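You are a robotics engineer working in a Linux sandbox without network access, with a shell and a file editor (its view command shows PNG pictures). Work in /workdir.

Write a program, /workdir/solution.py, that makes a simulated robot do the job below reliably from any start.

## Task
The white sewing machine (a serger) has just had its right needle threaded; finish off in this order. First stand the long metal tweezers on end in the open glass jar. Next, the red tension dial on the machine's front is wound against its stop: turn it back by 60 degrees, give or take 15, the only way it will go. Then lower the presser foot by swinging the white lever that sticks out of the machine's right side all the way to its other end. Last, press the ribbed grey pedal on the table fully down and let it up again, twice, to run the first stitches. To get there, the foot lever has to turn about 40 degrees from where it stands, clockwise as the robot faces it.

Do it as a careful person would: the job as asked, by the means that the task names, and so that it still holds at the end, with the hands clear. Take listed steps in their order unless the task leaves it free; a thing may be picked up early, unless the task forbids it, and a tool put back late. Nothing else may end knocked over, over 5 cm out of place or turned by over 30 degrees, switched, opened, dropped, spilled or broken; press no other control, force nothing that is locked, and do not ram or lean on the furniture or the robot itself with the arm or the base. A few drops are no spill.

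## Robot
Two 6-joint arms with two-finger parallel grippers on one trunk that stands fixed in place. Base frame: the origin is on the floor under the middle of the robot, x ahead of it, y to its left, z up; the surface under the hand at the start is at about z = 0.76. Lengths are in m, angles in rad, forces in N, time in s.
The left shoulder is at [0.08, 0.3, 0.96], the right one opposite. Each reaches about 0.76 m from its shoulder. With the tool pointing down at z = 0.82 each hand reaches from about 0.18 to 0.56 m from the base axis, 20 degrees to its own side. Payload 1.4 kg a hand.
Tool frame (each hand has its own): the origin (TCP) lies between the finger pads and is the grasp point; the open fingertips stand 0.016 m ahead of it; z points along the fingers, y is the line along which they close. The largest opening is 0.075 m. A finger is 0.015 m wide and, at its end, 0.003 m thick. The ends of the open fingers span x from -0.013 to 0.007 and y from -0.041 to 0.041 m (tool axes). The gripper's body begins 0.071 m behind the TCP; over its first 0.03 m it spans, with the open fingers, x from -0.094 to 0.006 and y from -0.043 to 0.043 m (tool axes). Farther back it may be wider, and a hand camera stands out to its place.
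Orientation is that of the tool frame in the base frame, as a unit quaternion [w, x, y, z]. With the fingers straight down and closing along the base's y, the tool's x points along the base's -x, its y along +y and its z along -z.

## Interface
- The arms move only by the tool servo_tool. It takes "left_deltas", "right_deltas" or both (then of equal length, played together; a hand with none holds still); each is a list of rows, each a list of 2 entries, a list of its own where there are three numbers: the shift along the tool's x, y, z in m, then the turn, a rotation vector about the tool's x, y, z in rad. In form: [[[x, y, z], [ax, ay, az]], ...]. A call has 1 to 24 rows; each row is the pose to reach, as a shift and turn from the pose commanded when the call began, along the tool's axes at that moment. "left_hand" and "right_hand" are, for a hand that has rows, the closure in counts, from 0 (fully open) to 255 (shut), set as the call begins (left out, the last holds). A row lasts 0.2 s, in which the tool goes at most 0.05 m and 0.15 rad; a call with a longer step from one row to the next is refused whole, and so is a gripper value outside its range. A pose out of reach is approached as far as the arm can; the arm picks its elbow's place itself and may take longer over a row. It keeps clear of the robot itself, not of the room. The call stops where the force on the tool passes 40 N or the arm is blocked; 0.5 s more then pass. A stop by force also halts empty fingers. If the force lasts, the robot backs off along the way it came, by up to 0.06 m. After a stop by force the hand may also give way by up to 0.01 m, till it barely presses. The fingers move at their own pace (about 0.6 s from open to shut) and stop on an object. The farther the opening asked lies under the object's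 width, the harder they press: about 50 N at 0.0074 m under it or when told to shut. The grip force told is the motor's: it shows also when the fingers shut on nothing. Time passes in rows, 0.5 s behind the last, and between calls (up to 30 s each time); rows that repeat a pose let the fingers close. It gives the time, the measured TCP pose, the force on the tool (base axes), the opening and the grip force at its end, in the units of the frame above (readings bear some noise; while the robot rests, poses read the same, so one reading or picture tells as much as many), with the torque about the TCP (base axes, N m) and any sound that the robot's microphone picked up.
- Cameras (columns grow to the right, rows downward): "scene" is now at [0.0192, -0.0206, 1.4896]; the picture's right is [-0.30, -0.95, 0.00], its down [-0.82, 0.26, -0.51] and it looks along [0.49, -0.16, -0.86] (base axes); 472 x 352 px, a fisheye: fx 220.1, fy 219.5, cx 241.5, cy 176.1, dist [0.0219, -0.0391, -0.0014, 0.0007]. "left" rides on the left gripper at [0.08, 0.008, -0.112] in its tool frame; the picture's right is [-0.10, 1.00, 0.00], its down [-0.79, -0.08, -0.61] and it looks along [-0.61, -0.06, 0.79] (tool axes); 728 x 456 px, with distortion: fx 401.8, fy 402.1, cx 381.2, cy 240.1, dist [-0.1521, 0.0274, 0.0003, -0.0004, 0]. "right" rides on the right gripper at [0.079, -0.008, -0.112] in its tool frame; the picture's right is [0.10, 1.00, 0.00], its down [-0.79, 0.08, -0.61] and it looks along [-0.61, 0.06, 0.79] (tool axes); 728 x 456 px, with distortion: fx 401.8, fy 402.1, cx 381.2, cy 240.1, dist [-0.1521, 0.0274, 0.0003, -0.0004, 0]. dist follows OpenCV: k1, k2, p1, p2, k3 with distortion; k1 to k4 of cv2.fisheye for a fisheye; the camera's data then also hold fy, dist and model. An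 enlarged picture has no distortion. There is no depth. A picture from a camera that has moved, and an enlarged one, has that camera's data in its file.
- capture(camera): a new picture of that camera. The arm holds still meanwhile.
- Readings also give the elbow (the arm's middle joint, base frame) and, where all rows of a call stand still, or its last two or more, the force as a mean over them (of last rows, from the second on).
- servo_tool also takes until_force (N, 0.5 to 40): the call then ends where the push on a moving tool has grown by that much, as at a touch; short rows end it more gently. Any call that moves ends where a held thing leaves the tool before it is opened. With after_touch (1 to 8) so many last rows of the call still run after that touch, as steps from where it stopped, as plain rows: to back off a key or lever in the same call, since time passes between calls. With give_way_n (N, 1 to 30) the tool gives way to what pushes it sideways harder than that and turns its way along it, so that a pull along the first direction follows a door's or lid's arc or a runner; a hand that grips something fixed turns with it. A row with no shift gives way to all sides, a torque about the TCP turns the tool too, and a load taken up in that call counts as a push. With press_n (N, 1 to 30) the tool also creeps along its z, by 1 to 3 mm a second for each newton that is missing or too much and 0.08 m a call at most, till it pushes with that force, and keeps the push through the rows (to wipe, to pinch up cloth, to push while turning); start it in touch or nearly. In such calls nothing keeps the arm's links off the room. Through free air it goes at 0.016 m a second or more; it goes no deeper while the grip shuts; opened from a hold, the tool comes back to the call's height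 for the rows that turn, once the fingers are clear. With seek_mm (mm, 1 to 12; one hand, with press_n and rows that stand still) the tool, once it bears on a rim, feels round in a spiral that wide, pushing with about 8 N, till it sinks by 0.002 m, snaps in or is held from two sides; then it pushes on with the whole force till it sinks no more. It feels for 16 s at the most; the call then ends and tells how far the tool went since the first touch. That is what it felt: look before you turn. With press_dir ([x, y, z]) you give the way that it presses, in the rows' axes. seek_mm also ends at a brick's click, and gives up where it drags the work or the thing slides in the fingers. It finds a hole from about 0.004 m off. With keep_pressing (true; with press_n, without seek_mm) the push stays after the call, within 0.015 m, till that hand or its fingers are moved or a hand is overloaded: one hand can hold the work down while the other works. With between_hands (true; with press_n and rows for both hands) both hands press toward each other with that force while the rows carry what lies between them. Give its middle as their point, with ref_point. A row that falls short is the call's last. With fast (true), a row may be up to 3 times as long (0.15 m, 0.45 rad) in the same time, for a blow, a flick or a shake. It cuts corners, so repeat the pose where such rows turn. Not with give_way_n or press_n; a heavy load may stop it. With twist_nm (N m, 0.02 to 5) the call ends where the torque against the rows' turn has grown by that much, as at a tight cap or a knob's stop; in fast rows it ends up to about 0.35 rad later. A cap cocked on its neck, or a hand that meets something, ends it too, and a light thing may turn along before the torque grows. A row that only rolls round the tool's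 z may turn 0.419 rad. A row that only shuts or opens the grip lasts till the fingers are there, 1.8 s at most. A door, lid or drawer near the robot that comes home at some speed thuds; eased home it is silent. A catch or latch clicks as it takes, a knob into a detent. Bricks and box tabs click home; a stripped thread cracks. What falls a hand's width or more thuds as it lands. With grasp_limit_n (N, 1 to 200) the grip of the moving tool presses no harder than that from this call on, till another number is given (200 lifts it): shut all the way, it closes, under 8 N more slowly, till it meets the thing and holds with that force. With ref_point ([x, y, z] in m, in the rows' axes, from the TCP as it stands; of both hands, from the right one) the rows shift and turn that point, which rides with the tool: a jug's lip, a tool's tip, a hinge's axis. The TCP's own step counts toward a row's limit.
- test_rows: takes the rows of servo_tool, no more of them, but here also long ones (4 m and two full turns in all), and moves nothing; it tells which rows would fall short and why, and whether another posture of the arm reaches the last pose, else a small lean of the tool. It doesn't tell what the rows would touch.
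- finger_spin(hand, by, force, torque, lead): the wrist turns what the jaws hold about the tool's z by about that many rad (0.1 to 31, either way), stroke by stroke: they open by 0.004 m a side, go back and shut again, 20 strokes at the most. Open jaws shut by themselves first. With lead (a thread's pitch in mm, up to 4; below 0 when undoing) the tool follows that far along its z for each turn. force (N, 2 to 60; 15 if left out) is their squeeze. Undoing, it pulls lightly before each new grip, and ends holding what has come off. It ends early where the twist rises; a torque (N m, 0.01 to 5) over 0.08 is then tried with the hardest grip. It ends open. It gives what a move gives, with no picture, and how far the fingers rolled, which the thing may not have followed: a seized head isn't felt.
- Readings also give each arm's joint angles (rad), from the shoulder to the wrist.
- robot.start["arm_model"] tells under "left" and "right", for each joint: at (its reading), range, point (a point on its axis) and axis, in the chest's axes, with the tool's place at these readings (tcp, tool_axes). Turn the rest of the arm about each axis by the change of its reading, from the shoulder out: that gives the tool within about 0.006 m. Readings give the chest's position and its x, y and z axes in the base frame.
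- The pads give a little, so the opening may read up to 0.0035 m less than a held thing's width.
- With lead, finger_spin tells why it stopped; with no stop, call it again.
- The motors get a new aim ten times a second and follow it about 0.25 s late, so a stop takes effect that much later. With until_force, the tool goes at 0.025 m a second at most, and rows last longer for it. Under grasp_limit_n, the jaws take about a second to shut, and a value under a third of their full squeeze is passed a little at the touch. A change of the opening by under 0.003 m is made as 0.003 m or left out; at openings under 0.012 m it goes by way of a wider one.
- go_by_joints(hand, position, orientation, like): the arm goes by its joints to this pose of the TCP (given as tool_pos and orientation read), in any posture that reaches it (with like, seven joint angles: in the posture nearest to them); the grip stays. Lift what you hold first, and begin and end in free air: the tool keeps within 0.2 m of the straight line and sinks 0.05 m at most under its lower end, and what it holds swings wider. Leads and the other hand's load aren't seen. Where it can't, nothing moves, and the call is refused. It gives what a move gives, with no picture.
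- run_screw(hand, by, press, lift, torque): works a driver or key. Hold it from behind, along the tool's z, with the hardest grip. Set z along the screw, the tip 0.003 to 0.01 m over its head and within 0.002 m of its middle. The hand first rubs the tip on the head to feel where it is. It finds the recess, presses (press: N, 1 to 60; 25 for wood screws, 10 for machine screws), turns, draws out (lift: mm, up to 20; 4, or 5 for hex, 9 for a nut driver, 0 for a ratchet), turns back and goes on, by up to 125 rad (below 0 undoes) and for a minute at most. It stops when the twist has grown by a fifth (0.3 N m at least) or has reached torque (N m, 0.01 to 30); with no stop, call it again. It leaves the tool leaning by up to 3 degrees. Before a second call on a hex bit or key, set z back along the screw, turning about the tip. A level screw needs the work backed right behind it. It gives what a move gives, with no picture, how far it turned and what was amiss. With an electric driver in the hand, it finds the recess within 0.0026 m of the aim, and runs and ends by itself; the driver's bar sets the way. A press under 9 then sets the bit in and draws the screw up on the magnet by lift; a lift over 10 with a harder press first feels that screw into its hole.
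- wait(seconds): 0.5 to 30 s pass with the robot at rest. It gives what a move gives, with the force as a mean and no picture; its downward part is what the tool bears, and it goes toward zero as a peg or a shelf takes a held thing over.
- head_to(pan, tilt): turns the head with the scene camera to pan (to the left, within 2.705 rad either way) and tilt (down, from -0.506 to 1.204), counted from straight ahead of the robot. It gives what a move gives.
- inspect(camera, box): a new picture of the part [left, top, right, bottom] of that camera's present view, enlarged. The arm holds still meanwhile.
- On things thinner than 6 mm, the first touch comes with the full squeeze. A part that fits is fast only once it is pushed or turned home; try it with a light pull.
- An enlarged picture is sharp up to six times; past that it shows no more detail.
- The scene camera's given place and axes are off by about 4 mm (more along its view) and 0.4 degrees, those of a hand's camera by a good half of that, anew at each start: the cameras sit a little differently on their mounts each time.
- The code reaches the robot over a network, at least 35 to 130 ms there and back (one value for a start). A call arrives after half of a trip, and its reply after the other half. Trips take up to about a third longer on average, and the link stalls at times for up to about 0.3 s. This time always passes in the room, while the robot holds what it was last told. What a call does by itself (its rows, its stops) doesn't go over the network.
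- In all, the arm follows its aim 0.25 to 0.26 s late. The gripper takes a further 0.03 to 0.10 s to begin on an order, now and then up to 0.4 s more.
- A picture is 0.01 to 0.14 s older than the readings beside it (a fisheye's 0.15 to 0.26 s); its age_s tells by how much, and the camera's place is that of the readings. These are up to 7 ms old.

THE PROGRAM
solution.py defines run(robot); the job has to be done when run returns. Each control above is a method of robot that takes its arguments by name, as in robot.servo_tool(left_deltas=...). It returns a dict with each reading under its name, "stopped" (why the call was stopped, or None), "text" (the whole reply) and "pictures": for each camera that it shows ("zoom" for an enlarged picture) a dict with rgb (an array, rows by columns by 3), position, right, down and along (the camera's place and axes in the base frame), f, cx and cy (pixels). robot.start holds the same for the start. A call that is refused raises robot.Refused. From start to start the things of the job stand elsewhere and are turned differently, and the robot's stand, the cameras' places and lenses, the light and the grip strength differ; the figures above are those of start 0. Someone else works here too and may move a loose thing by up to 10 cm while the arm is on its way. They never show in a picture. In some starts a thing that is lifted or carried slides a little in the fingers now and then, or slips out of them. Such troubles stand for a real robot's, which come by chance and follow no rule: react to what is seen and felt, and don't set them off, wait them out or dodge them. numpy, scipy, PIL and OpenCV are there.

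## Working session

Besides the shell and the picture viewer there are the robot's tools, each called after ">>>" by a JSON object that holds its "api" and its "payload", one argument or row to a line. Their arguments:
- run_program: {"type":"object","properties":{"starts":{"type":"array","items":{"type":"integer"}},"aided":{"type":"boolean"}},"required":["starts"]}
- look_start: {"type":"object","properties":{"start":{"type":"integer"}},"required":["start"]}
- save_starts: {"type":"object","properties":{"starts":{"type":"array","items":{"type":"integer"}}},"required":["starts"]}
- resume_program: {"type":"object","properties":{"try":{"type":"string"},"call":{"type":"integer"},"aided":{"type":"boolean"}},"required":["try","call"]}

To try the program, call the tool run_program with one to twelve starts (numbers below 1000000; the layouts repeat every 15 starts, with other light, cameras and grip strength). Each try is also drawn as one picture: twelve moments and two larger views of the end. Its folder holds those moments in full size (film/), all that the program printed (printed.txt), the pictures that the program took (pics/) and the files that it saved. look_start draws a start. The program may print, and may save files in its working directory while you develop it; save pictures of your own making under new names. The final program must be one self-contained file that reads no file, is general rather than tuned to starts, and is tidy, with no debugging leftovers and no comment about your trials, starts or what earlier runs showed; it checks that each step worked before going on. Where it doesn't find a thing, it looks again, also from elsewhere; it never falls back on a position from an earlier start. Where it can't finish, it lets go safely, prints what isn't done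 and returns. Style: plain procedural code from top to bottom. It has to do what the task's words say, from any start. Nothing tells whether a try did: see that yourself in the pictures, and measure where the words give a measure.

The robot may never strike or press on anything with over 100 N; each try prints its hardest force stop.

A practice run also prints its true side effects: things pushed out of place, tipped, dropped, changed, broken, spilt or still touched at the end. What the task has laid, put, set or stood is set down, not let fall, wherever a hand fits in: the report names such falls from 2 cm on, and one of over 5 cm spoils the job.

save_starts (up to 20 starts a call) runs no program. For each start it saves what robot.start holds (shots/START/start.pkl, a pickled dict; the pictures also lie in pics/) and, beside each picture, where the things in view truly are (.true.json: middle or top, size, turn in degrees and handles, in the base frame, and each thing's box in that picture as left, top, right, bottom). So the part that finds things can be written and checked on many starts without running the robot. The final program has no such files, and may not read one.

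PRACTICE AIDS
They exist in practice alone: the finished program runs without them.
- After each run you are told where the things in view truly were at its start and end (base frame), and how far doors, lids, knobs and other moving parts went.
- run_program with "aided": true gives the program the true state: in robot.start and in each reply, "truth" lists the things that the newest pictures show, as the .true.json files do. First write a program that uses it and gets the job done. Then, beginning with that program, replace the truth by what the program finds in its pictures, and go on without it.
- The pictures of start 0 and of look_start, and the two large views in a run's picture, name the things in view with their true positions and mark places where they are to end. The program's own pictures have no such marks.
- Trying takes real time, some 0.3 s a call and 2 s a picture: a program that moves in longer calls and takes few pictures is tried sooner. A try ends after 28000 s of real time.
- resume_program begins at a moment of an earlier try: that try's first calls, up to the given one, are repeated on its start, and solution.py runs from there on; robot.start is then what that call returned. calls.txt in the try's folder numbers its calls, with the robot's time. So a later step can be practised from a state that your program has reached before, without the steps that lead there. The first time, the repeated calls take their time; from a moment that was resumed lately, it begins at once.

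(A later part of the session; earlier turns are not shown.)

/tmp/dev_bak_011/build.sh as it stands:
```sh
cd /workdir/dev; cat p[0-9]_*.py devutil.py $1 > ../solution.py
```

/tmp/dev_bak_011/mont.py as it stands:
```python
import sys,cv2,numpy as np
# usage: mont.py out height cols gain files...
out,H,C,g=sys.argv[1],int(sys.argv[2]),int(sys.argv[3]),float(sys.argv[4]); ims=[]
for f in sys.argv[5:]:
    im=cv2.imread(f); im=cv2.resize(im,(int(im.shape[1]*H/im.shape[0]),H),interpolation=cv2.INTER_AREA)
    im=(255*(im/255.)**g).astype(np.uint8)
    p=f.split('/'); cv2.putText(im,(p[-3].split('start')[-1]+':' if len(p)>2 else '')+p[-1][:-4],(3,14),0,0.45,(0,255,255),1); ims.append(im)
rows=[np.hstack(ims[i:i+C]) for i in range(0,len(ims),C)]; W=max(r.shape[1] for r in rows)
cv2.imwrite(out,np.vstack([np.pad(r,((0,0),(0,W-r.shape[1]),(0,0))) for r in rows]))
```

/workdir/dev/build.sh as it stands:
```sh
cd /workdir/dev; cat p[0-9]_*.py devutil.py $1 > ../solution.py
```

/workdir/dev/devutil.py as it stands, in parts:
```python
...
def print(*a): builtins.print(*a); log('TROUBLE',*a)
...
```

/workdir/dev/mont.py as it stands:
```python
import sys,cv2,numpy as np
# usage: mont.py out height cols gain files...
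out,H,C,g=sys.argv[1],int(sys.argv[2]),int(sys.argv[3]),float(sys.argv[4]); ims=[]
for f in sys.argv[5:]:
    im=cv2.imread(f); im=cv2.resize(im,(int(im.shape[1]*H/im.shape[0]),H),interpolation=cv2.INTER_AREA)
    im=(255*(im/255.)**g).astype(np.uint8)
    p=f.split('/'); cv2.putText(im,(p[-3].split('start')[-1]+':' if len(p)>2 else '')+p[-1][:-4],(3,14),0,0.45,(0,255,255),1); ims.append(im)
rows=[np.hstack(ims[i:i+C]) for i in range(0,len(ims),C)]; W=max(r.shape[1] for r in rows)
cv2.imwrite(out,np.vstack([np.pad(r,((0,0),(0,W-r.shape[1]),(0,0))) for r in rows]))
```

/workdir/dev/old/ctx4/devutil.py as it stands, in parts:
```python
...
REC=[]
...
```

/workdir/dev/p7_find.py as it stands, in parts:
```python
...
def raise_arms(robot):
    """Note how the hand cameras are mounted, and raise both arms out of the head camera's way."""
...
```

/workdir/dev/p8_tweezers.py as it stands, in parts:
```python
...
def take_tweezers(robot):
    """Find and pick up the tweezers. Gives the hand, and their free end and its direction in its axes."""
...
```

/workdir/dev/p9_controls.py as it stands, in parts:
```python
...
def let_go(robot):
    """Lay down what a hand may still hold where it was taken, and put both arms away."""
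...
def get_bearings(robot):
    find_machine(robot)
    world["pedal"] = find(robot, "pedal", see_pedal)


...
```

View /tmp/m1.png

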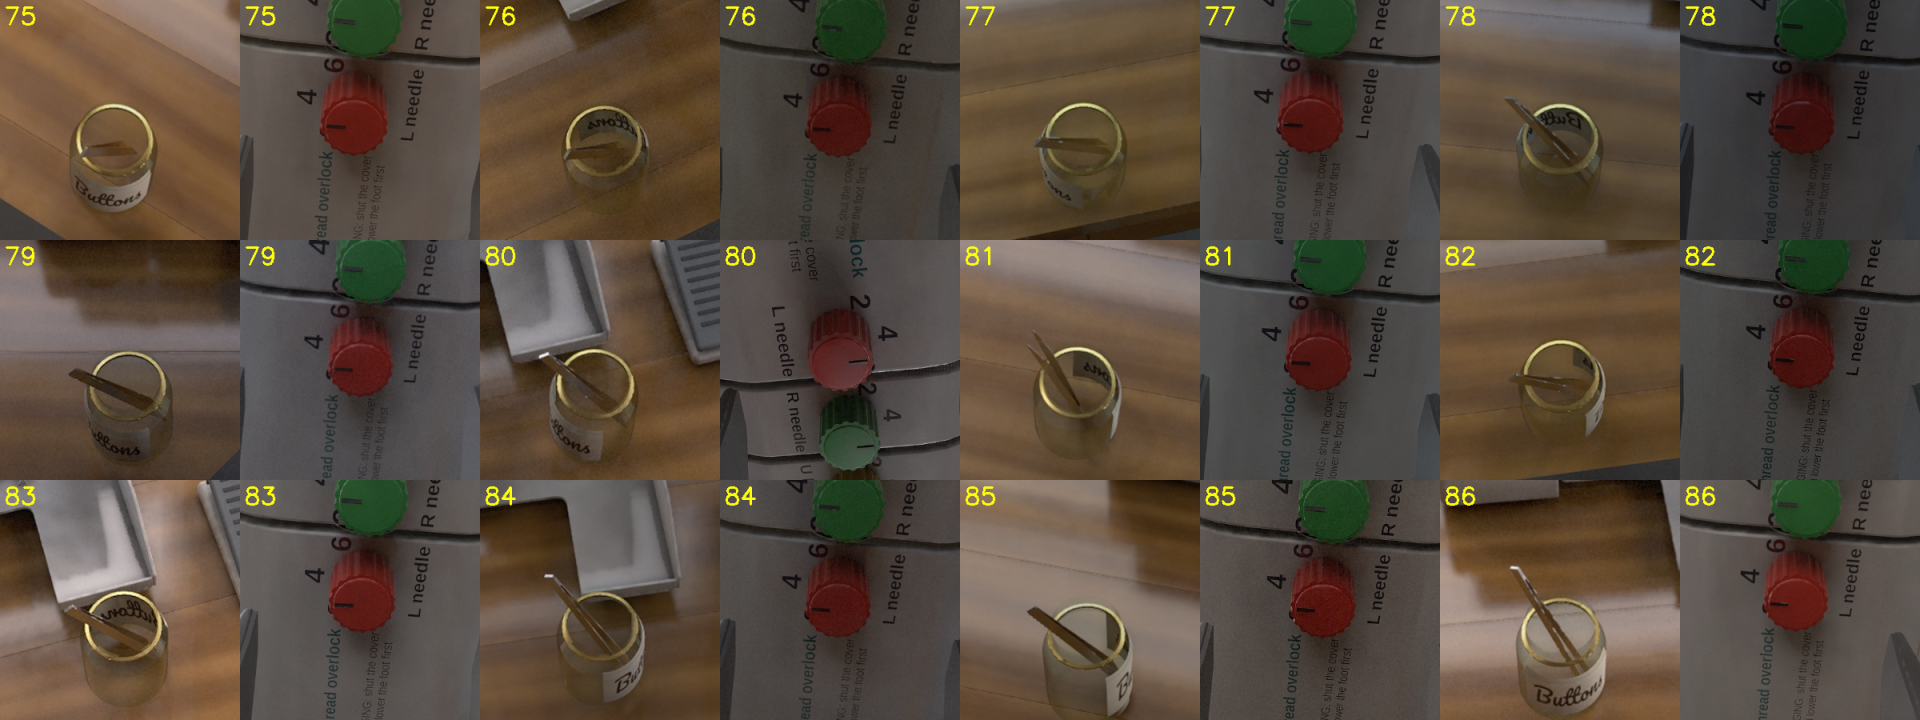

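View /workdir/runs/033_start80/film.png

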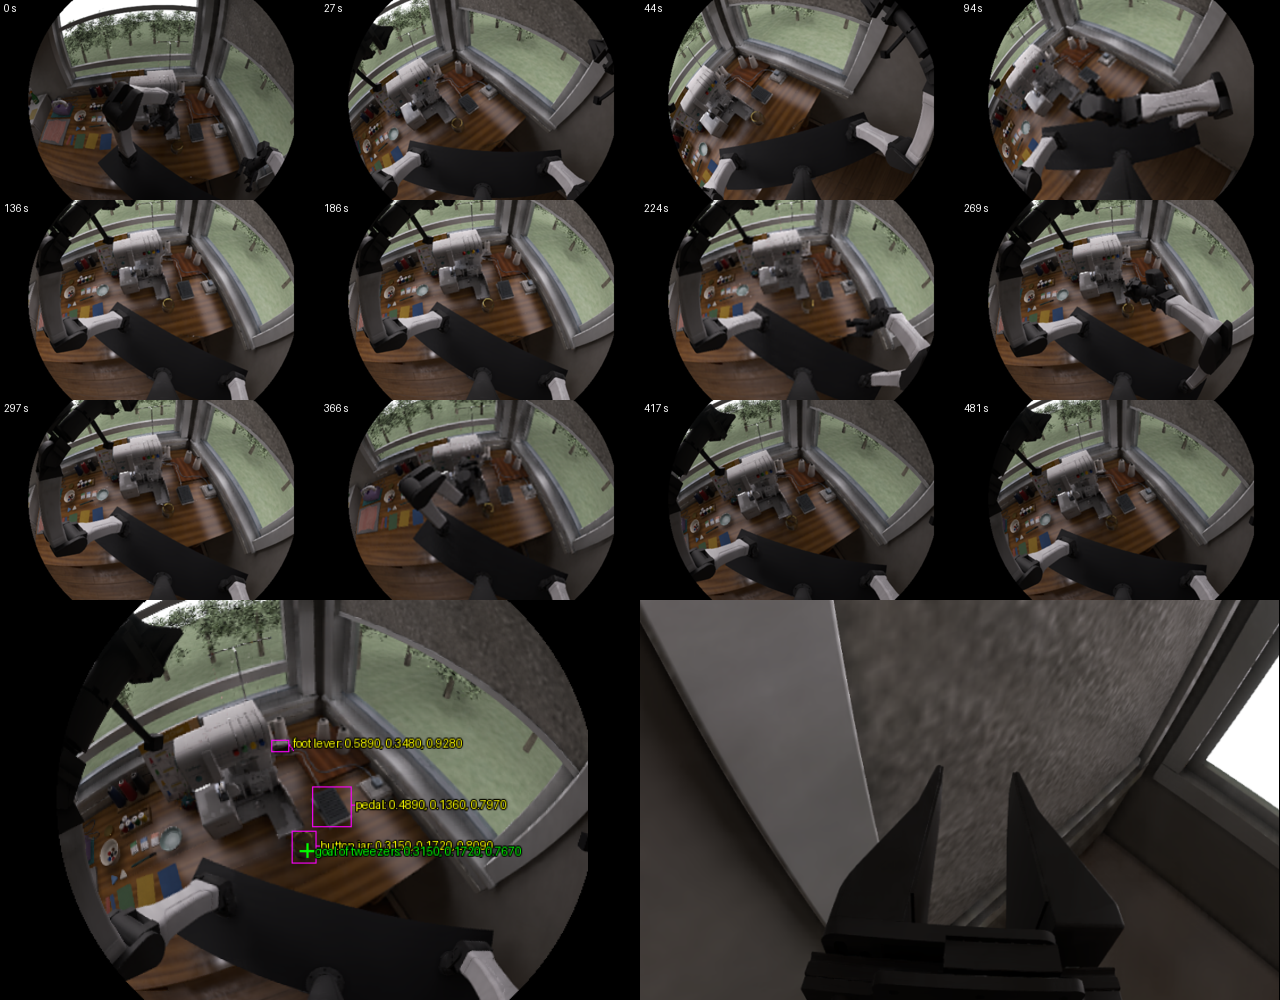

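```bash
cd /workdir; ls runs/033_start80/pics/*.png | xargs -n1 basename | tr '\n' ' '; grep -nE "capture|inspect" runs/033_start80/calls.txt | awk '{printf "%s/%s ", $1,$2}'; cat dev/p6_see.py | sed -n 1,200p
```

```text
000_left.png 000_right.png 000_scene.png 006_scene.png 007_zoom.png 010_scene.png 011_zoom.png 014_scene.png 015_zoom.png 018_scene.png 019_zoom.png 022_scene.png 023_zoom.png 026_scene.png 027_zoom.png 030_scene.png 031_zoom.png 034_scene.png 035_zoom.png 038_scene.png 039_zoom.png 042_scene.png 043_zoom.png 046_scene.png 047_zoom.png 050_scene.png 051_zoom.png 054_scene.png 055_zoom.png 059_scene.png 060_zoom.png 065_right.png 066_zoom.png 071_right.png 072_zoom.png 077_right.png 078_zoom.png 082_right.png 083_zoom.png 087_right.png 088_zoom.png 092_right.png 093_zoom.png 096_right.png 097_zoom.png 101_right.png 102_zoom.png 106_right.png 107_zoom.png 111_right.png 112_zoom.png 118_scene.png 119_zoom.png 123_right.png 128_right.png 134_scene.png 135_zoom.png 138_scene.png 139_zoom.png 142_scene.png 143_zoom.png 146_scene.png 147_zoom.png 150_scene.png 151_zoom.png 156_right.png 157_zoom.png 160_right.png 161_zoom.png 167_scene.png 168_zoom.png 172_right.png 175_right.png 181_scene.png 182_zoom.png 185_scene.png 186_zoom.png 189_scene.png 190_zoom.png 193_scene.png 194_zoom.png 197_scene.png 198_zoom.png 204_right.png 205_zoom.png 208_right.png 209_zoom.png 215_scene.png 216_zoom.png 221_right.png 224_right.png 228_right.png 245_scene.png 246_zoom.png 250_scene.png 251_zoom.png 258_scene.png 259_zoom.png 275_scene.png 276_zoom.png 279_scene.png 280_zoom.png 283_scene.png 284_zoom.png 288_left.png 289_zoom.png 292_left.png 293_zoom.png 297_left.png 298_zoom.png 302_left.png 303_zoom.png 307_left.png 308_zoom.png 312_left.png 313_zoom.png 316_left.png 317_zoom.png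 324_left.png 325_zoom.png 337_left.png 338_zoom.png 353_left.png 354_zoom.png 383_scene.png 384_zoom.png 387_scene.png 388_zoom.png 393_left.png 394_zoom.png 5:5/9.5 6:6/9.6 9:9/11.9 10:10/12.0 13:13/14.8 14:14/14.9 17:17/17.6 18:18/17.7 21:21/20.8 22:22/20.9 25:25/23.8 26:26/23.9 29:29/27.5 30:30/27.5 33:33/30.2 34:34/30.2 37:37/33.0 38:38/33.0 41:41/35.7 42:42/35.7 45:45/38.3 46:46/38.5 49:49/40.8 50:50/40.8 53:53/43.6 54:54/43.6 57:57/51.1 58:58/51.2 62:62/61.7 63:63/61.7 67:67/69.9 68:68/70.0 72:72/78.6 73:73/78.7 76:76/84.7 77:77/84.8 80:80/89.1 81:81/89.2 84:84/94.1 85:85/94.2 88:88/97.2 89:89/97.2 92:92/100.1 93:93/100.1 97:97/105.2 98:98/105.3 101:101/108.7 102:102/108.8 107:107/116.9 108:108/117.0 112:112/120.7 116:116/124.0 121:121/133.2 122:122/133.3 125:125/135.6 126:126/135.7 129:129/137.9 130:130/138.0 133:133/140.7 134:134/140.7 137:137/147.9 138:138/148.0 142:142/158.4 143:143/158.5 146:146/162.4 147:147/162.5 152:152/170.6 153:153/170.7 157:157/174.4 160:160/176.9 165:165/186.2 166:166/186.3 169:169/188.6 170:170/188.7 173:173/190.9 174:174/191.0 177:177/193.7 178:178/193.7 181:181/200.9 182:182/200.9 187:187/212.2 188:188/212.3 191:191/216.3 192:192/216.4 197:197/224.7 198:198/224.7 203:203/229.2 206:206/231.7 210:210/234.9 225:225/257.8 226:226/257.9 230:230/261.7 231:231/261.8 238:238/268.9 239:239/269.0 254:254/291.9 255:255/292.0 258:258/294.3 259:259/294.4 262:262/296.6 263:263/296.7 267:267/303.1 268:268/303.2 271:271/310.3 272:272/310.3 275:275/313.5 276:276/313.6 280:280/321.3 281:281/321.4 285:285/328.8 286:286/328.9 289:289/332.9 290:290/332.9 293:293/337.3 294:294/337.4 300:300/348.0 301:301/348.1 313:313/363.4 314:314/363.5 328:328/380.6 329:329/380.7 356:356/416.9 357:357/417.0 360:360/419.5 361:361/419.6 366:366/427.5 367:367/427.5 

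# ---------------------------------------------------------------- seeing

def colour_spots(picture, hue, spread, saturation):
    """Middle and radius, in pixels, of each roundish spot of a colour."""
    hsv = cv2.cvtColor(cv2.GaussianBlur(picture["rgb"], (0, 0), 1.2), cv2.COLOR_RGB2HSV).astype(int)
    mask = (abs((hsv[..., 0] - hue + 90) % 180 - 90) <= spread) & (hsv[..., 1] > saturation) & (hsv[..., 2] > 5)
    mask = cv2.morphologyEx(mask.astype(np.uint8), cv2.MORPH_OPEN, np.ones((5, 5)))
    spots = []
    for outline in cv2.findContours(mask, cv2.RETR_EXTERNAL, cv2.CHAIN_APPROX_NONE)[0]:
        hull = cv2.moments(cv2.convexHull(outline))
        radius = np.sqrt(hull["m00"] / np.pi)
        if radius > max(3, 0.6 * cv2.minEnclosingCircle(outline)[1]):
            spots.append([hull["m10"] / hull["m00"], hull["m01"] / hull["m00"], radius])
    return np.array(spots).reshape(-1, 3)


def see_dials(picture):
    """Pixels of the middles of the red, green, yellow and blue dial, or None if they aren't all in view."""
    reds, greens, yellows, blues = (colour_spots(picture, *colour) for colour in DIAL_COLOURS)
    best = (0.35, None)
    for red in reds:
        for blue in blues:
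            pitch = np.linalg.norm(blue[:2] - red[:2]) / 3
            row = [red]
            for spots, part in ((greens, 1 / 3), (yellows, 2 / 3)):
                gaps = np.linalg.norm(spots - (red + part * (blue - red)), axis=1)
                row += [spots[np.argmin(gaps)]] if len(spots) else []
            row = np.array(row + [blue])
            if len(row) == 4 and np.all((row[:, 2] > 0.25 * pitch) & (row[:, 2] < 0.55 * pitch)):
                misfit = np.abs(row - np.linspace(red, blue, 4)).max() / pitch
                best = min(best, (misfit, row[:, :2]), key=lambda choice: choice[0])
    return best[1]


def flat_view(picture, middle, axes, reach, step):
    """A picture laid on the plane of the first two axes: its colours, where they are known, and their places."""
    steps = np.arange(-round(reach / step), round(reach / step) + 1) * step
    places = middle + steps[None, :, None] * axes[:, 0] + steps[:, None, None] * axes[:, 1]
    pixels = project(picture, places).astype(np.float32)
    known = np.all((pixels > 1) & (pixels < np.array(picture["rgb"].shape[1::-1]) - 2), axis=-1)
    sights = places - picture["position"]
    known &= sights @ picture["along"] > 0.5 * np.linalg.norm(sights, axis=-1)
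    colours = cv2.remap(picture["rgb"], pixels, None, cv2.INTER_LINEAR, borderMode=cv2.BORDER_REPLICATE)
    return colours.astype(np.float32), known, places


def best_match(evidence, patterns, angles, allowed=1.0):
    """Slide and turn patterns over a map: the best score that all of them reach, its row and column, and the angle."""
    size = patterns[0].shape
    middle = (size[0] - 1) / 2

    def match(angle):
        turned = cv2.getRotationMatrix2D((middle, middle), -np.degrees(angle), 1)
        scores = [cv2.filter2D(evidence.astype(np.float32), -1, cv2.warpAffine(pattern, turned, size),
                               borderType=cv2.BORDER_CONSTANT) for pattern in patterns]
        _, score, _, (column, row) = cv2.minMaxLoc(np.min(scores, axis=0) * allowed)
        return score, (row, column), angle

    angle = max(map(match, angles))[2]
    return max(map(match, angle + np.radians([-1, -0.5, 0, 0.5, 1])))


def pattern_grid(reach, step):
    steps = np.arange(-round(reach / step), round(reach / step) + 1) * step
    return np.meshgrid(steps, steps)


def share(mask):
    return (mask / mask.sum()).astype(np.float32)


def tweezers_pattern(step, flat, ends):
    """Tweezers with their tips toward +x: on edge they are a narrow V of lines, on the flat a pointed strip."""
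    x, y = pattern_grid(0.09, step)
    if flat:
        outside = abs(y) - np.clip(0.13 * (0.08 - x), 0.0015, 0.004)
        metal, beside = outside < -0.0005, (outside > 0.003) & (outside < 0.008)
    else:
        outside = abs(y) - np.clip(0.0006 + 0.042 * (x + 0.06), 0.0006, None)
        metal, beside = np.exp(-(outside / 0.001) ** 2), (abs(outside) > 0.0025) & (outside < 0.008)
    pattern = 0
    for end in ends:
        inward = TWEEZERS_LENGTH / 2 + end * x
        part = (inward > 0) & (inward < 0.025 + 0.025 * len(ends))
        pattern += 0.8 * share(metal * part) - 1.3 * share(beside * part)
        pattern += 0.2 * share(metal * part * (inward < 0.012)) - 0.3 * share(metal * (inward < 0) * (inward > -0.012))
    return pattern / len(ends)


def see_tweezers(picture, point, reach, ends=(1, -1), angles=np.radians(np.arange(0, 360, 2))):
    """The tweezers lying on the free table near a point: score, middle and the way to the tips.

    `ends` tells which of them to go by: 1 is the joined end, -1 that of the tips.
    """
    step = 0.0008
    matches = []
    for flat, height, width in ((False, 0.007, 7), (True, 0.004, 19)):
        colours, known, places = flat_view(picture, np.r_[point[:2], TABLE + height], np.eye(3), reach, step)
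        blue = cv2.GaussianBlur(np.log(colours[..., 2] + 12), (0, 0), 0.7)
        bright = cv2.morphologyEx(blue, cv2.MORPH_TOPHAT, cv2.getStructuringElement(cv2.MORPH_ELLIPSE, (width, width)))
        evidence = (np.clip((bright - np.median(bright[known])) / (0.5 if flat else 0.25), 0, 1) - 0.2) * known
        in_sight = at_height(picture["position"], places - picture["position"], TABLE + 0.04)
        free = np.minimum(fixed_room(places), fixed_room(in_sight)) > 0.015
        score, place, angle = best_match(evidence, [tweezers_pattern(step, flat, ends)], angles, free)
        matches.append((score * (0.8 if flat else 1.0), places[place], level(angle)))
    return max(matches, key=lambda match: match[0])


def see_strip(picture, empty, start, axes, span, half_width, leeway, angles):
    """A narrow strip that the `empty` view didn't show, running out from about `start` in the plane of two axes.

    Gives the score, the point that it runs out from and its direction.
    """
    step, reach = 0.001, max(span[1], 0.02)
    (new, known, places), (old, _, _) = (flat_view(one, start, axes, reach + leeway, step) for one in (picture, empty))
    change = cv2.GaussianBlur(np.log(new + 8) - np.log(old + 8), (0, 0), 1.0)
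    size = np.linalg.norm(change - np.median(change[known], axis=0), axis=-1)
    evidence = np.clip(size / (2.5 * np.median(size[known])) - 1, 0, 1) * known
    x, y = pattern_grid(reach, step)
    part = (x > span[0]) & (x < span[1])
    core = share(part * np.exp(-(y / half_width) ** 2))
    edges = [core - share(part & (abs(y - aside) < 0.003)) for aside in (-0.013, 0.013)]
    score, place, angle = best_match(evidence, edges, angles, np.linalg.norm(places - start, axis=-1) < leeway)
    return score, places[place], axes[:, :2] @ level(angle)[:2]


def see_jar(picture, point, reach):
    """The jar near a point, told by its golden ring: score and the middle of its mouth."""
    step = 0.0008
    colours, known, places = flat_view(picture, np.r_[point[:2], TABLE + RING_HEIGHT], np.eye(3), reach, step)
    red, green, blue = np.moveaxis(cv2.GaussianBlur(colours, (0, 0), 1.0), -1, 0)
    gold = (1.5 * green - 0.5 * red - blue) / (cv2.blur(green, (31, 31)) + 15)
    lines = cv2.morphologyEx(gold, cv2.MORPH_TOPHAT, cv2.getStructuringElement(cv2.MORPH_ELLIPSE, (13, 13)))
    off_ring = abs(np.hypot(*pattern_grid(0.04, step)) - RING_RADIUS)
    pattern = share(off_ring < 0.0012) - share((off_ring > 0.004) & (off_ring < 0.009))
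    score, place, _ = best_match(np.clip(lines / 0.3, 0, 1) * known, [pattern], [0.0])
    return 1.3 * score, np.r_[places[place][:2], TABLE + JAR_HEIGHT]


def see_pedal(picture, point, reach):
    """The pedal's nine dark ribs near a point: score, their middle and the axes of the raised pedal."""
    step = 0.001
    slope = turn_about(1, -PEDAL_SLOPE)
    top = np.r_[point[:2], TABLE + PEDAL_HEIGHT]
    colours, known, places = flat_view(picture, top, world["axes"] @ slope, reach, step)
    grey = cv2.GaussianBlur(np.log(colours.mean(axis=-1) + 8), (0, 0), 0.8)
    grooves = cv2.morphologyEx(grey, cv2.MORPH_BLACKHAT, np.ones((9, 9)))
    x, y = pattern_grid(0.075, step)
    ribs = (abs(x) < 4.5 * RIB_PITCH) & (abs(y) < 0.033) & (np.cos(2 * np.pi * x / RIB_PITCH) > 0.5)
    between = (abs(x) < 0.056) & (abs(y) < 0.04) & ~cv2.dilate(ribs.astype(np.uint8), np.ones((5, 5))).astype(bool)
    score, place, angle = best_match(np.clip(grooves / 0.25, 0, 1) * known, [share(ribs) - share(between)],
                                     np.radians(np.arange(-40, 41, 2)))
    middle = at_height(picture["position"], places[place] - picture["position"], TABLE + PEDAL_HEIGHT)
    return score, middle, world["axes"] @ turn_about(2, angle) @ slope


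def see_pointer(picture):
    """The angle of the red dial's dark mark, clockwise from upright, and the middle of its face; or None."""
    step = 0.0002
    plane = world["axes"] @ [[0, 0], [0, -1], [1, 0]]
    colours, known, places = flat_view(picture, world["dial"], plane, 0.022, step)
    red, green, blue = np.moveaxis(np.log(cv2.GaussianBlur(colours, (0, 0), 1.0) + 5), -1, 0)
    reddish = (cv2.GaussianBlur(red - 2 * green + blue, (0, 0), 2) > 0.25) & (red > green) & known
    outlines = cv2.findContours(reddish.astype(np.uint8), cv2.RETR_EXTERNAL, cv2.CHAIN_APPROX_NONE)[0]
    if not outlines:
        return None
    knob = cv2.fillConvexPoly(np.zeros_like(red), cv2.convexHull(max(outlines, key=cv2.contourArea)), 1)
    marks = cv2.morphologyEx(red, cv2.MORPH_BLACKHAT, np.ones((11, 11))) * cv2.erode(knob, np.ones((7, 7)))
    x, y = pattern_grid(0.004, step)
    pattern = share((abs(x) < 0.0024) & (abs(y) < 0.0004)) - share((abs(x) < 0.0024) & (abs(abs(y) - 0.0012) < 0.0005))
    score, _, angle = best_match(marks, [pattern], np.radians(np.arange(-88, 89, 1.0)))
    if score < 0.2:
        return None
    away = plane @ unit((world["dial"] - picture["position"]) @ plane)
    covered = places[knob > 0]
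    far_half = covered[covered @ away > np.max(covered @ away) - DIAL_RADIUS]
    return angle, far_half.mean(axis=0) - away * 4 * DIAL_RADIUS / (3 * np.pi)
```

```bash
cd /workdir/runs/033_start80/pics; python3 /workdir/dev/mont.py /tmp/m1.png 380 3 0.7 112_zoom.png 123_right.png 128_right.png 161_zoom.png 172_right.png 175_right.png 209_zoom.png 221_right.png 224_right.png 228_right.png 2>&1 | tail -3 || true; cd /workdir; python3 dev/mont.py /tmp/m1.png 380 3 0.7 $(for n in 112_zoom 123_right 128_right 161_zoom 172_right 175_right 221_right 224_right 228_right; do echo runs/033_start80/pics/$n.png; done); cat dev/p7_find.py
```

```text
# ---------------------------------------------------------------- finding

def raise_arms(robot):
    """Note how the hand cameras are mounted, and raise both arms out of the head camera's way."""
    now.update(robot.start)
    world.clear()
    world.update({"head error": np.zeros(3), "blind headings": [], "presses": 0})
    for hand in SIDE:
        arms[hand] = {"error": NO_ERROR, "sightings": []}
        tcp, axes = pose(hand)
        picture = robot.start["pictures"][hand]
        arms[hand]["camera"] = (axes.T @ (picture["position"] - tcp), camera_axes(picture) @ axes)
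        lifted = joints(hand)
        lifted[1] = RAISED[1]
        follow(robot, hand, np.vstack([joint_line(joints(hand), lifted), joint_line(lifted, RAISED)[1:]]))


def find_machine(robot):
    """Find the row of four dials, which gives the serger's place and axes."""
    first_pan = robot.start["head pan, tilt"][0]
    for distance in (0.62, 0.45, 0.8):
        for pan in first_pan + np.array([0.2, -0.2, 0.6, -0.6, 1.0, -1.0, 1.4, -1.4]):
            point = level(pan) * distance + UP * (TABLE + DIAL_HEIGHT)
            for reach in (0.22, 0.12):
                picture = head_look(robot, point, reach)
                pixels = see_dials(picture)
                if pixels is None:
                    break
                dials = at_height(picture["position"], rays(picture, pixels), TABLE + DIAL_HEIGHT)
                point = dials.mean(axis=0)
            else:
                row = np.polyfit(DIAL_MIDDLES[:, 1], dials, 1)[0]
                world["axes"] = turn_about(2, np.arctan2(-row[0], row[1]))
                world["dial"] = world["dial by head"] = point - world["axes"] @ DIAL_MIDDLES.mean(axis=0)
                return
    raise RuntimeError("the serger's dials aren't to be seen")


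def sight_dials(robot, hand):
    """Look at the dials with a hand's camera, and fit the arm's error to all its sightings so far."""
    arm = arms[hand]
    picture = hand_look(robot, hand, at_machine(DIAL_MIDDLES.mean(axis=0)), 0.1)
    pixels = see_dials(picture)
    if pixels is None:
        return
    arm["sightings"].append((joints(hand), rays(picture, pixels) @ pose(hand)[1]))
    qs, ways = (np.array(column) for column in zip(*arm["sightings"]))
    home = arm_places(hand, HOME, NO_ERROR)[4]

    def misfit(guess):
        error, shift = guess[:12], np.r_[guess[12:], 0.0]
        tcps, axes = arm_places(hand, qs, error)[4:]
        dials = world["dial by head"] + shift + DIAL_MIDDLES @ world["axes"].T
        aside = np.cross((dials - tcps[:, None]) @ axes - arm["camera"][0], ways)
        common = aside.mean(axis=1, keepdims=True)
        return np.r_[common.ravel() / 0.002, (aside - common).ravel() / 0.0003, error / ERROR_SPREAD,
                     shift / 0.005, (arm_places(hand, HOME, error)[4] - home) / 0.002]

    fit = least_squares(misfit, np.zeros(14), loss="soft_l1", x_scale=0.01).x
    arm["error"] = fit[:12]
    world["dial"] = arm["dial"] = world["dial by head"] + np.r_[fit[12:], 0.0]


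def ready(robot, hand):
    """Put the other arm away, and learn this one's error by looking at the dials from very different postures."""
    rest(robot, OTHER[hand])
    if len(arms[hand]["sightings"]) >= SIGHTINGS:
        world["dial"] = arms[hand]["dial"]
        return
    set_opening(robot, hand, 0.075)
    toward = world["axes"] @ unit([-1, 0, 0.35])
    choices = view_choices(hand, at_machine(DIAL_MIDDLES.mean(axis=0)), toward, 0.24, 0.5)
    visited = [joints(hand)]
    for _ in range(min(2 * SIGHTINGS, len(choices))):
        q = choices[np.argmax(np.linalg.norm(choices[:, None] - visited, axis=-1).min(axis=1))]
        visited.append(q)
        if free_way(hand, joints(hand), q, TOOL_BALLS) is not None:
            travel(robot, hand, q, within=0.025)
            sight_dials(robot, hand)
        if len(arms[hand]["sightings"]) >= SIGHTINGS:
            return
    raise RuntimeError(f"the {hand} hand's camera doesn't see the dials")


def table_places(spacing):
    """Places all over the table in front of the serger."""
    across = np.arange(-0.33, 0.3, spacing)
    return [at_machine([x, y, -DIAL_HEIGHT]) for x in np.arange(-0.38, -0.1, spacing) for y in across]


def search(robot, name, see):
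    """Look for a thing on the table: with the head, then with the hands. Gives what `see` tells of it, or None."""
    places = ([world["last " + name]] if "last " + name in world else []) + table_places(0.2)
    hints = []
    for place in places:
        score, place, *more = see(head_look(robot, place, 0.18), place, 0.2)
        if score > HINT:
            score, place, *more = see(head_look(robot, place, 0.12), place, 0.13)
            hints.append((score, place))
        if score > SURE:
            world["last " + name] = place
            return place, *more
    if "taken" in world:
        raise RuntimeError(f"the {name} can't be seen past the hand")
    for place in [place for _, place in sorted(hints, key=lambda hint: -hint[0])] + table_places(0.13):
        hand = "left" if place[1] > 0 else "right"
        ready(robot, hand)
        set_opening(robot, hand, 0.075)
        for _ in range(2):
            picture = look_from_above(robot, hand, place, 0.15, joints(hand))
            score, place, *more = see(picture, place, 0.2) if picture else (0, place)
            if score > SURE:
                world["last " + name] = place
                return place, *more
            if score < HINT:
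                break
    return None


def find(robot, name, see):
    found = search(robot, name, see)
    if not found:
        raise RuntimeError(f"the {name} can't be found")
    return found
```

View /tmp/m1.png

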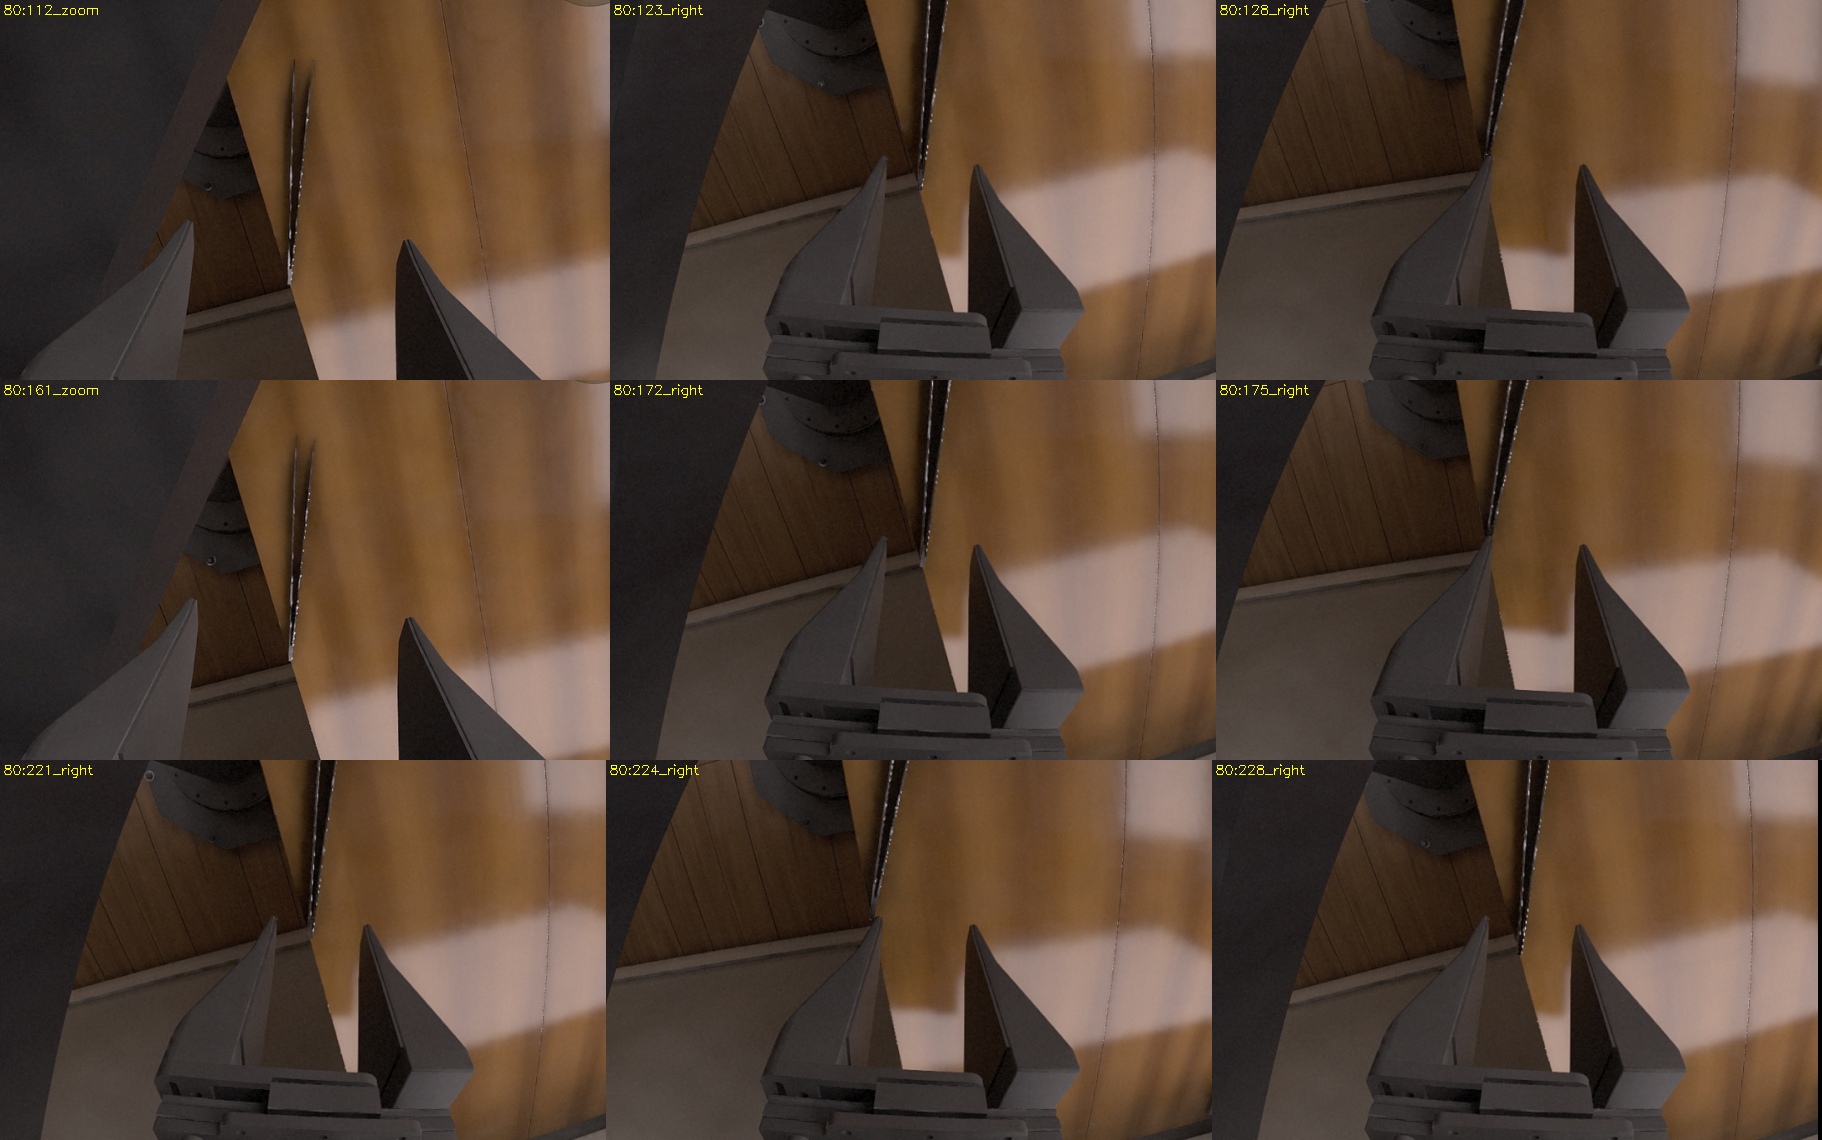

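```bash
cd /workdir; cat dev/p4_cam.py; cat dev/lib0.py | head -30; sed -n '/^def pick_poses/,/^def place_poses/p' dev/p5_plan.py
```

```text
# ---------------------------------------------------------------- cameras

def camera_axes(picture):
    return np.array([picture["right"], picture["down"], picture["along"]], float)


def project(picture, points):
    """Pixels at which points of the base frame show in a picture."""
    x, y, z = np.moveaxis((np.asarray(points, float) - picture["position"]) @ camera_axes(picture).T, -1, 0)
    if picture.get("model") == "fisheye":
        aside = np.hypot(x, y) + 1e-12
        angle = np.arctan2(aside, z)
        scale = angle * np.polyval([*picture["dist"][::-1], 1], angle ** 2) / aside
    else:
        scale = 1 / np.maximum(z, 1e-3)
        if picture.get("model") == "radial":
            scale = scale * np.polyval([picture["dist"][1], picture["dist"][0], 1], (x * x + y * y) * scale ** 2)
    return np.stack([picture["cx"] + picture["f"] * x * scale,
                     picture["cy"] + picture.get("fy", picture["f"]) * y * scale], axis=-1)


def head_view(robot, point):
    """Turn the head to a point and take the wide picture."""
    x, y, z = point - HEAD
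    call(robot.head_to, pan=float(np.arctan2(y, x)), tilt=float(min(1.2, np.arctan2(-z, np.hypot(x, y)))))
    call(robot.wait, seconds=0.5)
    return call(robot.capture, camera="scene")["pictures"]["scene"]


def enlarged(robot, camera, wide, point, reach):
    """An enlarged picture that shows about `reach` metres to each side of a point."""
    height, width = wide["rgb"].shape[:2]
    half = min(wide["f"] * reach / np.linalg.norm(point - wide["position"]), height / 2 - 1)
    u, v = np.clip(project(wide, point), half, [width - half - 1, height - half - 1])
    box = [int(round(edge)) for edge in (u - half, v - half, u + half, v + half)]
    return call(robot.inspect, camera=camera, box=box)["pictures"]["zoom"]


def head_look(robot, point, reach):
    return enlarged(robot, "scene", head_view(robot, point), point, reach)


def hand_view(robot, hand):
    """The hand camera's picture, with the place and axes that the camera truly has."""
    call(robot.wait, seconds=0.5)
    return on_hand(hand, call(robot.capture, camera=hand)["pictures"][hand])


def on_hand(hand, picture):
    tcp, axes = pose(hand)
    place, turned = arms[hand]["camera"]
    right, down, along = turned @ axes.T
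    return dict(picture, position=tcp + axes @ place, right=right, down=down, along=along)


def hand_look(robot, hand, point, reach):
    return on_hand(hand, enlarged(robot, hand, hand_view(robot, hand), point, reach))


def rays(picture, pixels):
    """The directions in which an enlarged picture's pixels look, in the base frame."""
    ways = np.c_[(pixels - [picture["cx"], picture["cy"]]) / picture["f"], np.ones(len(pixels))] @ camera_axes(picture)
    return ways / np.linalg.norm(ways, axis=1, keepdims=True)


def at_height(eye, ways, height):
    return eye + ways * (height - eye[2]) / ways[..., 2:]


def view_choices(hand, point, toward, near, far):
    """Joint readings with which the hand's camera sees a point past the fingers, about from the side `toward`."""
    chance = np.random.default_rng(0)
    place, turned = arms[hand]["camera"]
    sight = unit(turned.T @ [0, -0.29, 1])
    choices = []
    for _ in range(700):
        back = unit(toward + chance.uniform(-0.45, 0.45, 3))
        axes = turn(back * chance.uniform(0, 2 * np.pi)) @ Rotation.align_vectors([-back], [sight])[0].as_matrix()
        q = joints_for(hand, point + back * chance.uniform(near, far) - axes @ place, axes)
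        if joint_room(q) > 0.15 and clearance(hand, q, TOOL_BALLS) > 0.055:
            choices.append(q)
    return np.array(choices).reshape(-1, 6)


def look_from_above(robot, hand, point, reach, near_to):
    """A hand camera's picture of a place on the table, from a posture near to given joint readings, or None."""
    choices = view_choices(hand, point, UP, 0.27, 0.33)
    for q in sorted(choices, key=lambda q: np.linalg.norm(q - near_to))[:5]:
        if free_way(hand, joints(hand), q, TOOL_BALLS) is not None:
            travel(robot, hand, q)
            return hand_look(robot, hand, point, reach)
    return None
import numpy as np, cv2, json, pickle
from scipy.spatial.transform import Rotation
L1,L2,L3,BEND=0.264,0.2523,0.074,0.240
WRIST_TO_TCP=np.array([0.044,0,0.165])
LOW=np.array([-2.58,-1.535,0.035,-1.535,0.035,-2.059]); HIGH=np.array([3.01,2.059,3.054,1.535,3.106,2.059])
SIDE={'left':1,'right':-1}
def rot(v): return Rotation.from_rotvec(v).as_matrix()
def rx(a): return rot([a,0,0])
def ry(a): return rot([0,a,0])
def rz(a): return rot([0,0,a])
def fk(hand,q,pts=False):
    s=SIDE[hand]
    Y=rz(-s*q[0]); sh=np.array([0.06,0.3*s,0.96])+Y@[0.02,0,0]
    el=sh+Y@ry(q[1])@[0,0,L1]
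    w1=el+Y@ry(q[1]+q[2]-BEND)@[0,0,L2]
    A=Y@ry(q[1]+q[2]+q[3]); w2=w1+A@[0,0,L3]
    R=A@rx(-s*(q[4]-np.pi/2))@rz(-s*q[5])
    p=w2+R@WRIST_TO_TCP
    return (p,R,[sh,el,w1,w2]) if pts else (p,R)
def ik(hand,p,R):
    s=SIDE[hand]
    w=p-R@WRIST_TO_TCP-[0.06,0.3*s,0.96]
    yaw=np.arctan2(w[1],w[0]); B=rz(-yaw)@R
    pitch=np.arctan2(B[0,2],B[2,2])%(2*np.pi); b=-np.arcsin(B[1,2]); roll=np.arctan2(B[1,0],B[1,1])
    r=np.hypot(w[0],w[1])-0.02-L3*np.sin(pitch); z=w[2]-L3*np.cos(pitch)
    c=(r*r+z*z-L1*L1-L2*L2)/(2*L1*L2)
    if abs(c)>1: return None
    e=np.arccos(c); q2=np.arctan2(r,z)-np.arctan2(L2*np.sin(e),L1+L2*np.cos(e))
    return np.array([-s*yaw,q2,e+BEND,pitch-q2-e-BEND,np.pi/2-s*b,-s*roll])
def joints(r,hand): return np.delete(np.array(r[hand+'_joint angles']),2)
def pick_poses(middle, to_tips, grip):
    """The poses for taking the tweezers, and their free end and its direction in the tool's axes.

    The poses are high above, just above, down on the table, and drawn out from under the robot's beam.
    A grip tells which end is taken (1 for the joined one), to which side of the tool's x the tweezers
    then run, and how far the fingers lean.
    """
    end, facing, tilt = grip
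    along = to_tips * end
    z = -UP * np.cos(tilt) + along * np.sin(tilt)
    x = facing * (along * np.cos(tilt) + UP * np.sin(tilt))
    axes = np.column_stack([x, np.cross(z, x), z])
    tcp = middle - along * (TWEEZERS_LENGTH / 2 - GRIP_FROM_END) - z * (FINGERTIP - 0.004)
    tcp[2] = TABLE + FINGERTIP * np.cos(tilt) + 0.003 * np.sin(tilt)
    tip = np.r_[middle[:2], TABLE + 0.004] + along * TWEEZERS_LENGTH / 2
    backs = np.arange(0, TWEEZERS_LENGTH, 0.005)
    under_beam = box_distance(tip + UP * 0.06 - np.outer(backs, along), *BEAM) < 0.012
    out = tcp - along * backs[under_beam].max(initial=0)
    places = [out + UP * 0.125, tcp + UP * 0.024, tcp, out + UP * 0.014]
    return [(place, axes) for place in places], (axes.T @ (tip - tcp), axes.T @ along)


def place_poses(held, heading, lean, aside):
```

```bash
cd /workdir; cat > dev/e17.py <<'E'

def turn_dial(robot): pass
def lower_foot(robot): pass
def press_pedal(robot): pass
def put_in_jar(robot,hand,held): let_go(robot); raise SystemExit
def run(robot):
    raise_arms(robot); get_bearings(robot)
    for _ in range(2):
        try: take_tweezers(robot); break
        except RuntimeError as t: print(t); let_go(robot)
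E
sh dev/build.sh e17.py; ls runs/*/REC.pkl | wc -l; python3 - <<'E'
import pickle,glob
n=0
for f in sorted(glob.glob('/workdir/runs/*/REC.pkl')):
    try: R=pickle.load(open(f,'rb'))
    except Exception as e: continue
    k=[r for r in R if isinstance(r,dict) and r.get('name')=='tw' and r.get('more')]
    if k: print(f.split('/')[-2],len(k),end='; '); n+=len(k)
print(n)
E
```

```text
61
019_start17 5; 019_start37 4; 020_start45 1; 020_start46 1; 020_start47 1; 020_start48 1; 020_start49 1; 020_start50 1; 027_start36 2; 027_start43 2; 027_start47 1; 028_start30 2; 028_start37 2; 028_start39 1; 25
```

>>> {"api": "run_program", "payload": {
  "starts": [80],
  "aided": true
}}

```text
start 80: the program ran to its end; ended at 132 s after 119 calls; force stops 0; side effects: tweezers is still touched; tweezers leg is still touched; picture: runs/034_start80/film.png
truly, at the start (base frame, m): tweezers middle [0.224, -0.035, 0.764], turned 115.0 degrees; button jar middle [0.315, 0.172, 0.809], turned -115.0 degrees; pedal middle [0.489, 0.136, 0.797], turned to -0.0 degrees (shut 0.0, open 12.0); front cover middle [0.422, 0.309, 0.786], turned to 90.0 degrees (shut 0.0, open 90.0); feed dog middle [0.392, 0.484, 0.869], slid to 0.0 (shut -0.003, open 0.003); needle bar middle [0.395, 0.483, 0.927], slid to 0.0 (shut 0.0, open 0.025); presser foot middle [0.406, 0.497, 0.892], slid to 0.005 (shut -0.001, open 0.005); tweezer leg middle [0.233, -0.039, 0.764], turned to -0.0 degrees (shut 0.0, open 5.0); serger middle [0.529, 0.455, 1.005], turned -45.0 degrees; white thread tail middle [0.415, 0.543, 0.872]; foot control middle [0.49, 0.136, 0.769], turned -45.0 degrees; foot control cord middle [0.64, 0.304, 0.788]; serger cord middle [0.675, 0.236,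 0.792]; woven swatch middle [0.05, 0.572, 0.761], its own corners [[-0.025, 0.554, 0.761], [0.039, 0.498, 0.761], [0.124, 0.59, 0.761], [0.06, 0.645, 0.761]], 100% lying open; serger plug middle [0.615, 0.0, 0.801], turned -45.0 degrees; workbook middle [0.466, 0.704, 0.897], turned -45.0 degrees
truly, at the end (base frame, m): tweezers middle [0.224, -0.033, 0.883], turned 114.0 degrees; button jar middle [0.315, 0.172, 0.809], turned -115.0 degrees; foot lever middle [0.58, 0.357, 0.951], turned to 36.0 degrees (shut -8.0, open 36.0); pedal middle [0.489, 0.136, 0.797], turned to -0.0 degrees (shut 0.0, open 12.0); tweezer leg middle [0.23, -0.039, 0.883], turned to 3.1 degrees (shut 0.0, open 5.0); foot control middle [0.49, 0.136, 0.769], turned -45.0 degrees; serger plug middle [0.615, 0.0, 0.801], turned -45.0 degrees; front cover middle [0.422, 0.309, 0.786], turned to 90.0 degrees (shut 0.0, open 90.0)
truly, parts that move: pedal turns from 0 (shut) to 12 (open) degrees: -0 at the start, -0 to -0 on the way, -0 at the end; front cover turns from 0 (shut) to 90 (open) degrees: 90 at the start, 90 to 90 on the way, 90 at the end; feed dog slides from -3 (shut) to 3 (open) mm: 0 at the start, 0 to 0 on the way, 0 at the end; needle bar slides from 0 (shut) to 25 (open) mm: 0 at the start, 0 to 0 on the way, 0 at the end; presser foot slides from -1 (shut) to 5 (open) mm: 5 at the start, 5 to 5 on the way, 5 at the end; tweezer leg turns from 0 (shut) to 5 (open) degrees: -0 at the start, -0 to 3.1 on the way, 3.1 at the end; foot lever turns from -8 (shut) to 36 (open) degrees: 36 at the start, 36 to 36 on the way, 36 at the end; red tension dial turns from -60 (shut) to 60 (open) degrees: -60 at the start, -60 to -60 on the way, -60 at the end
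```

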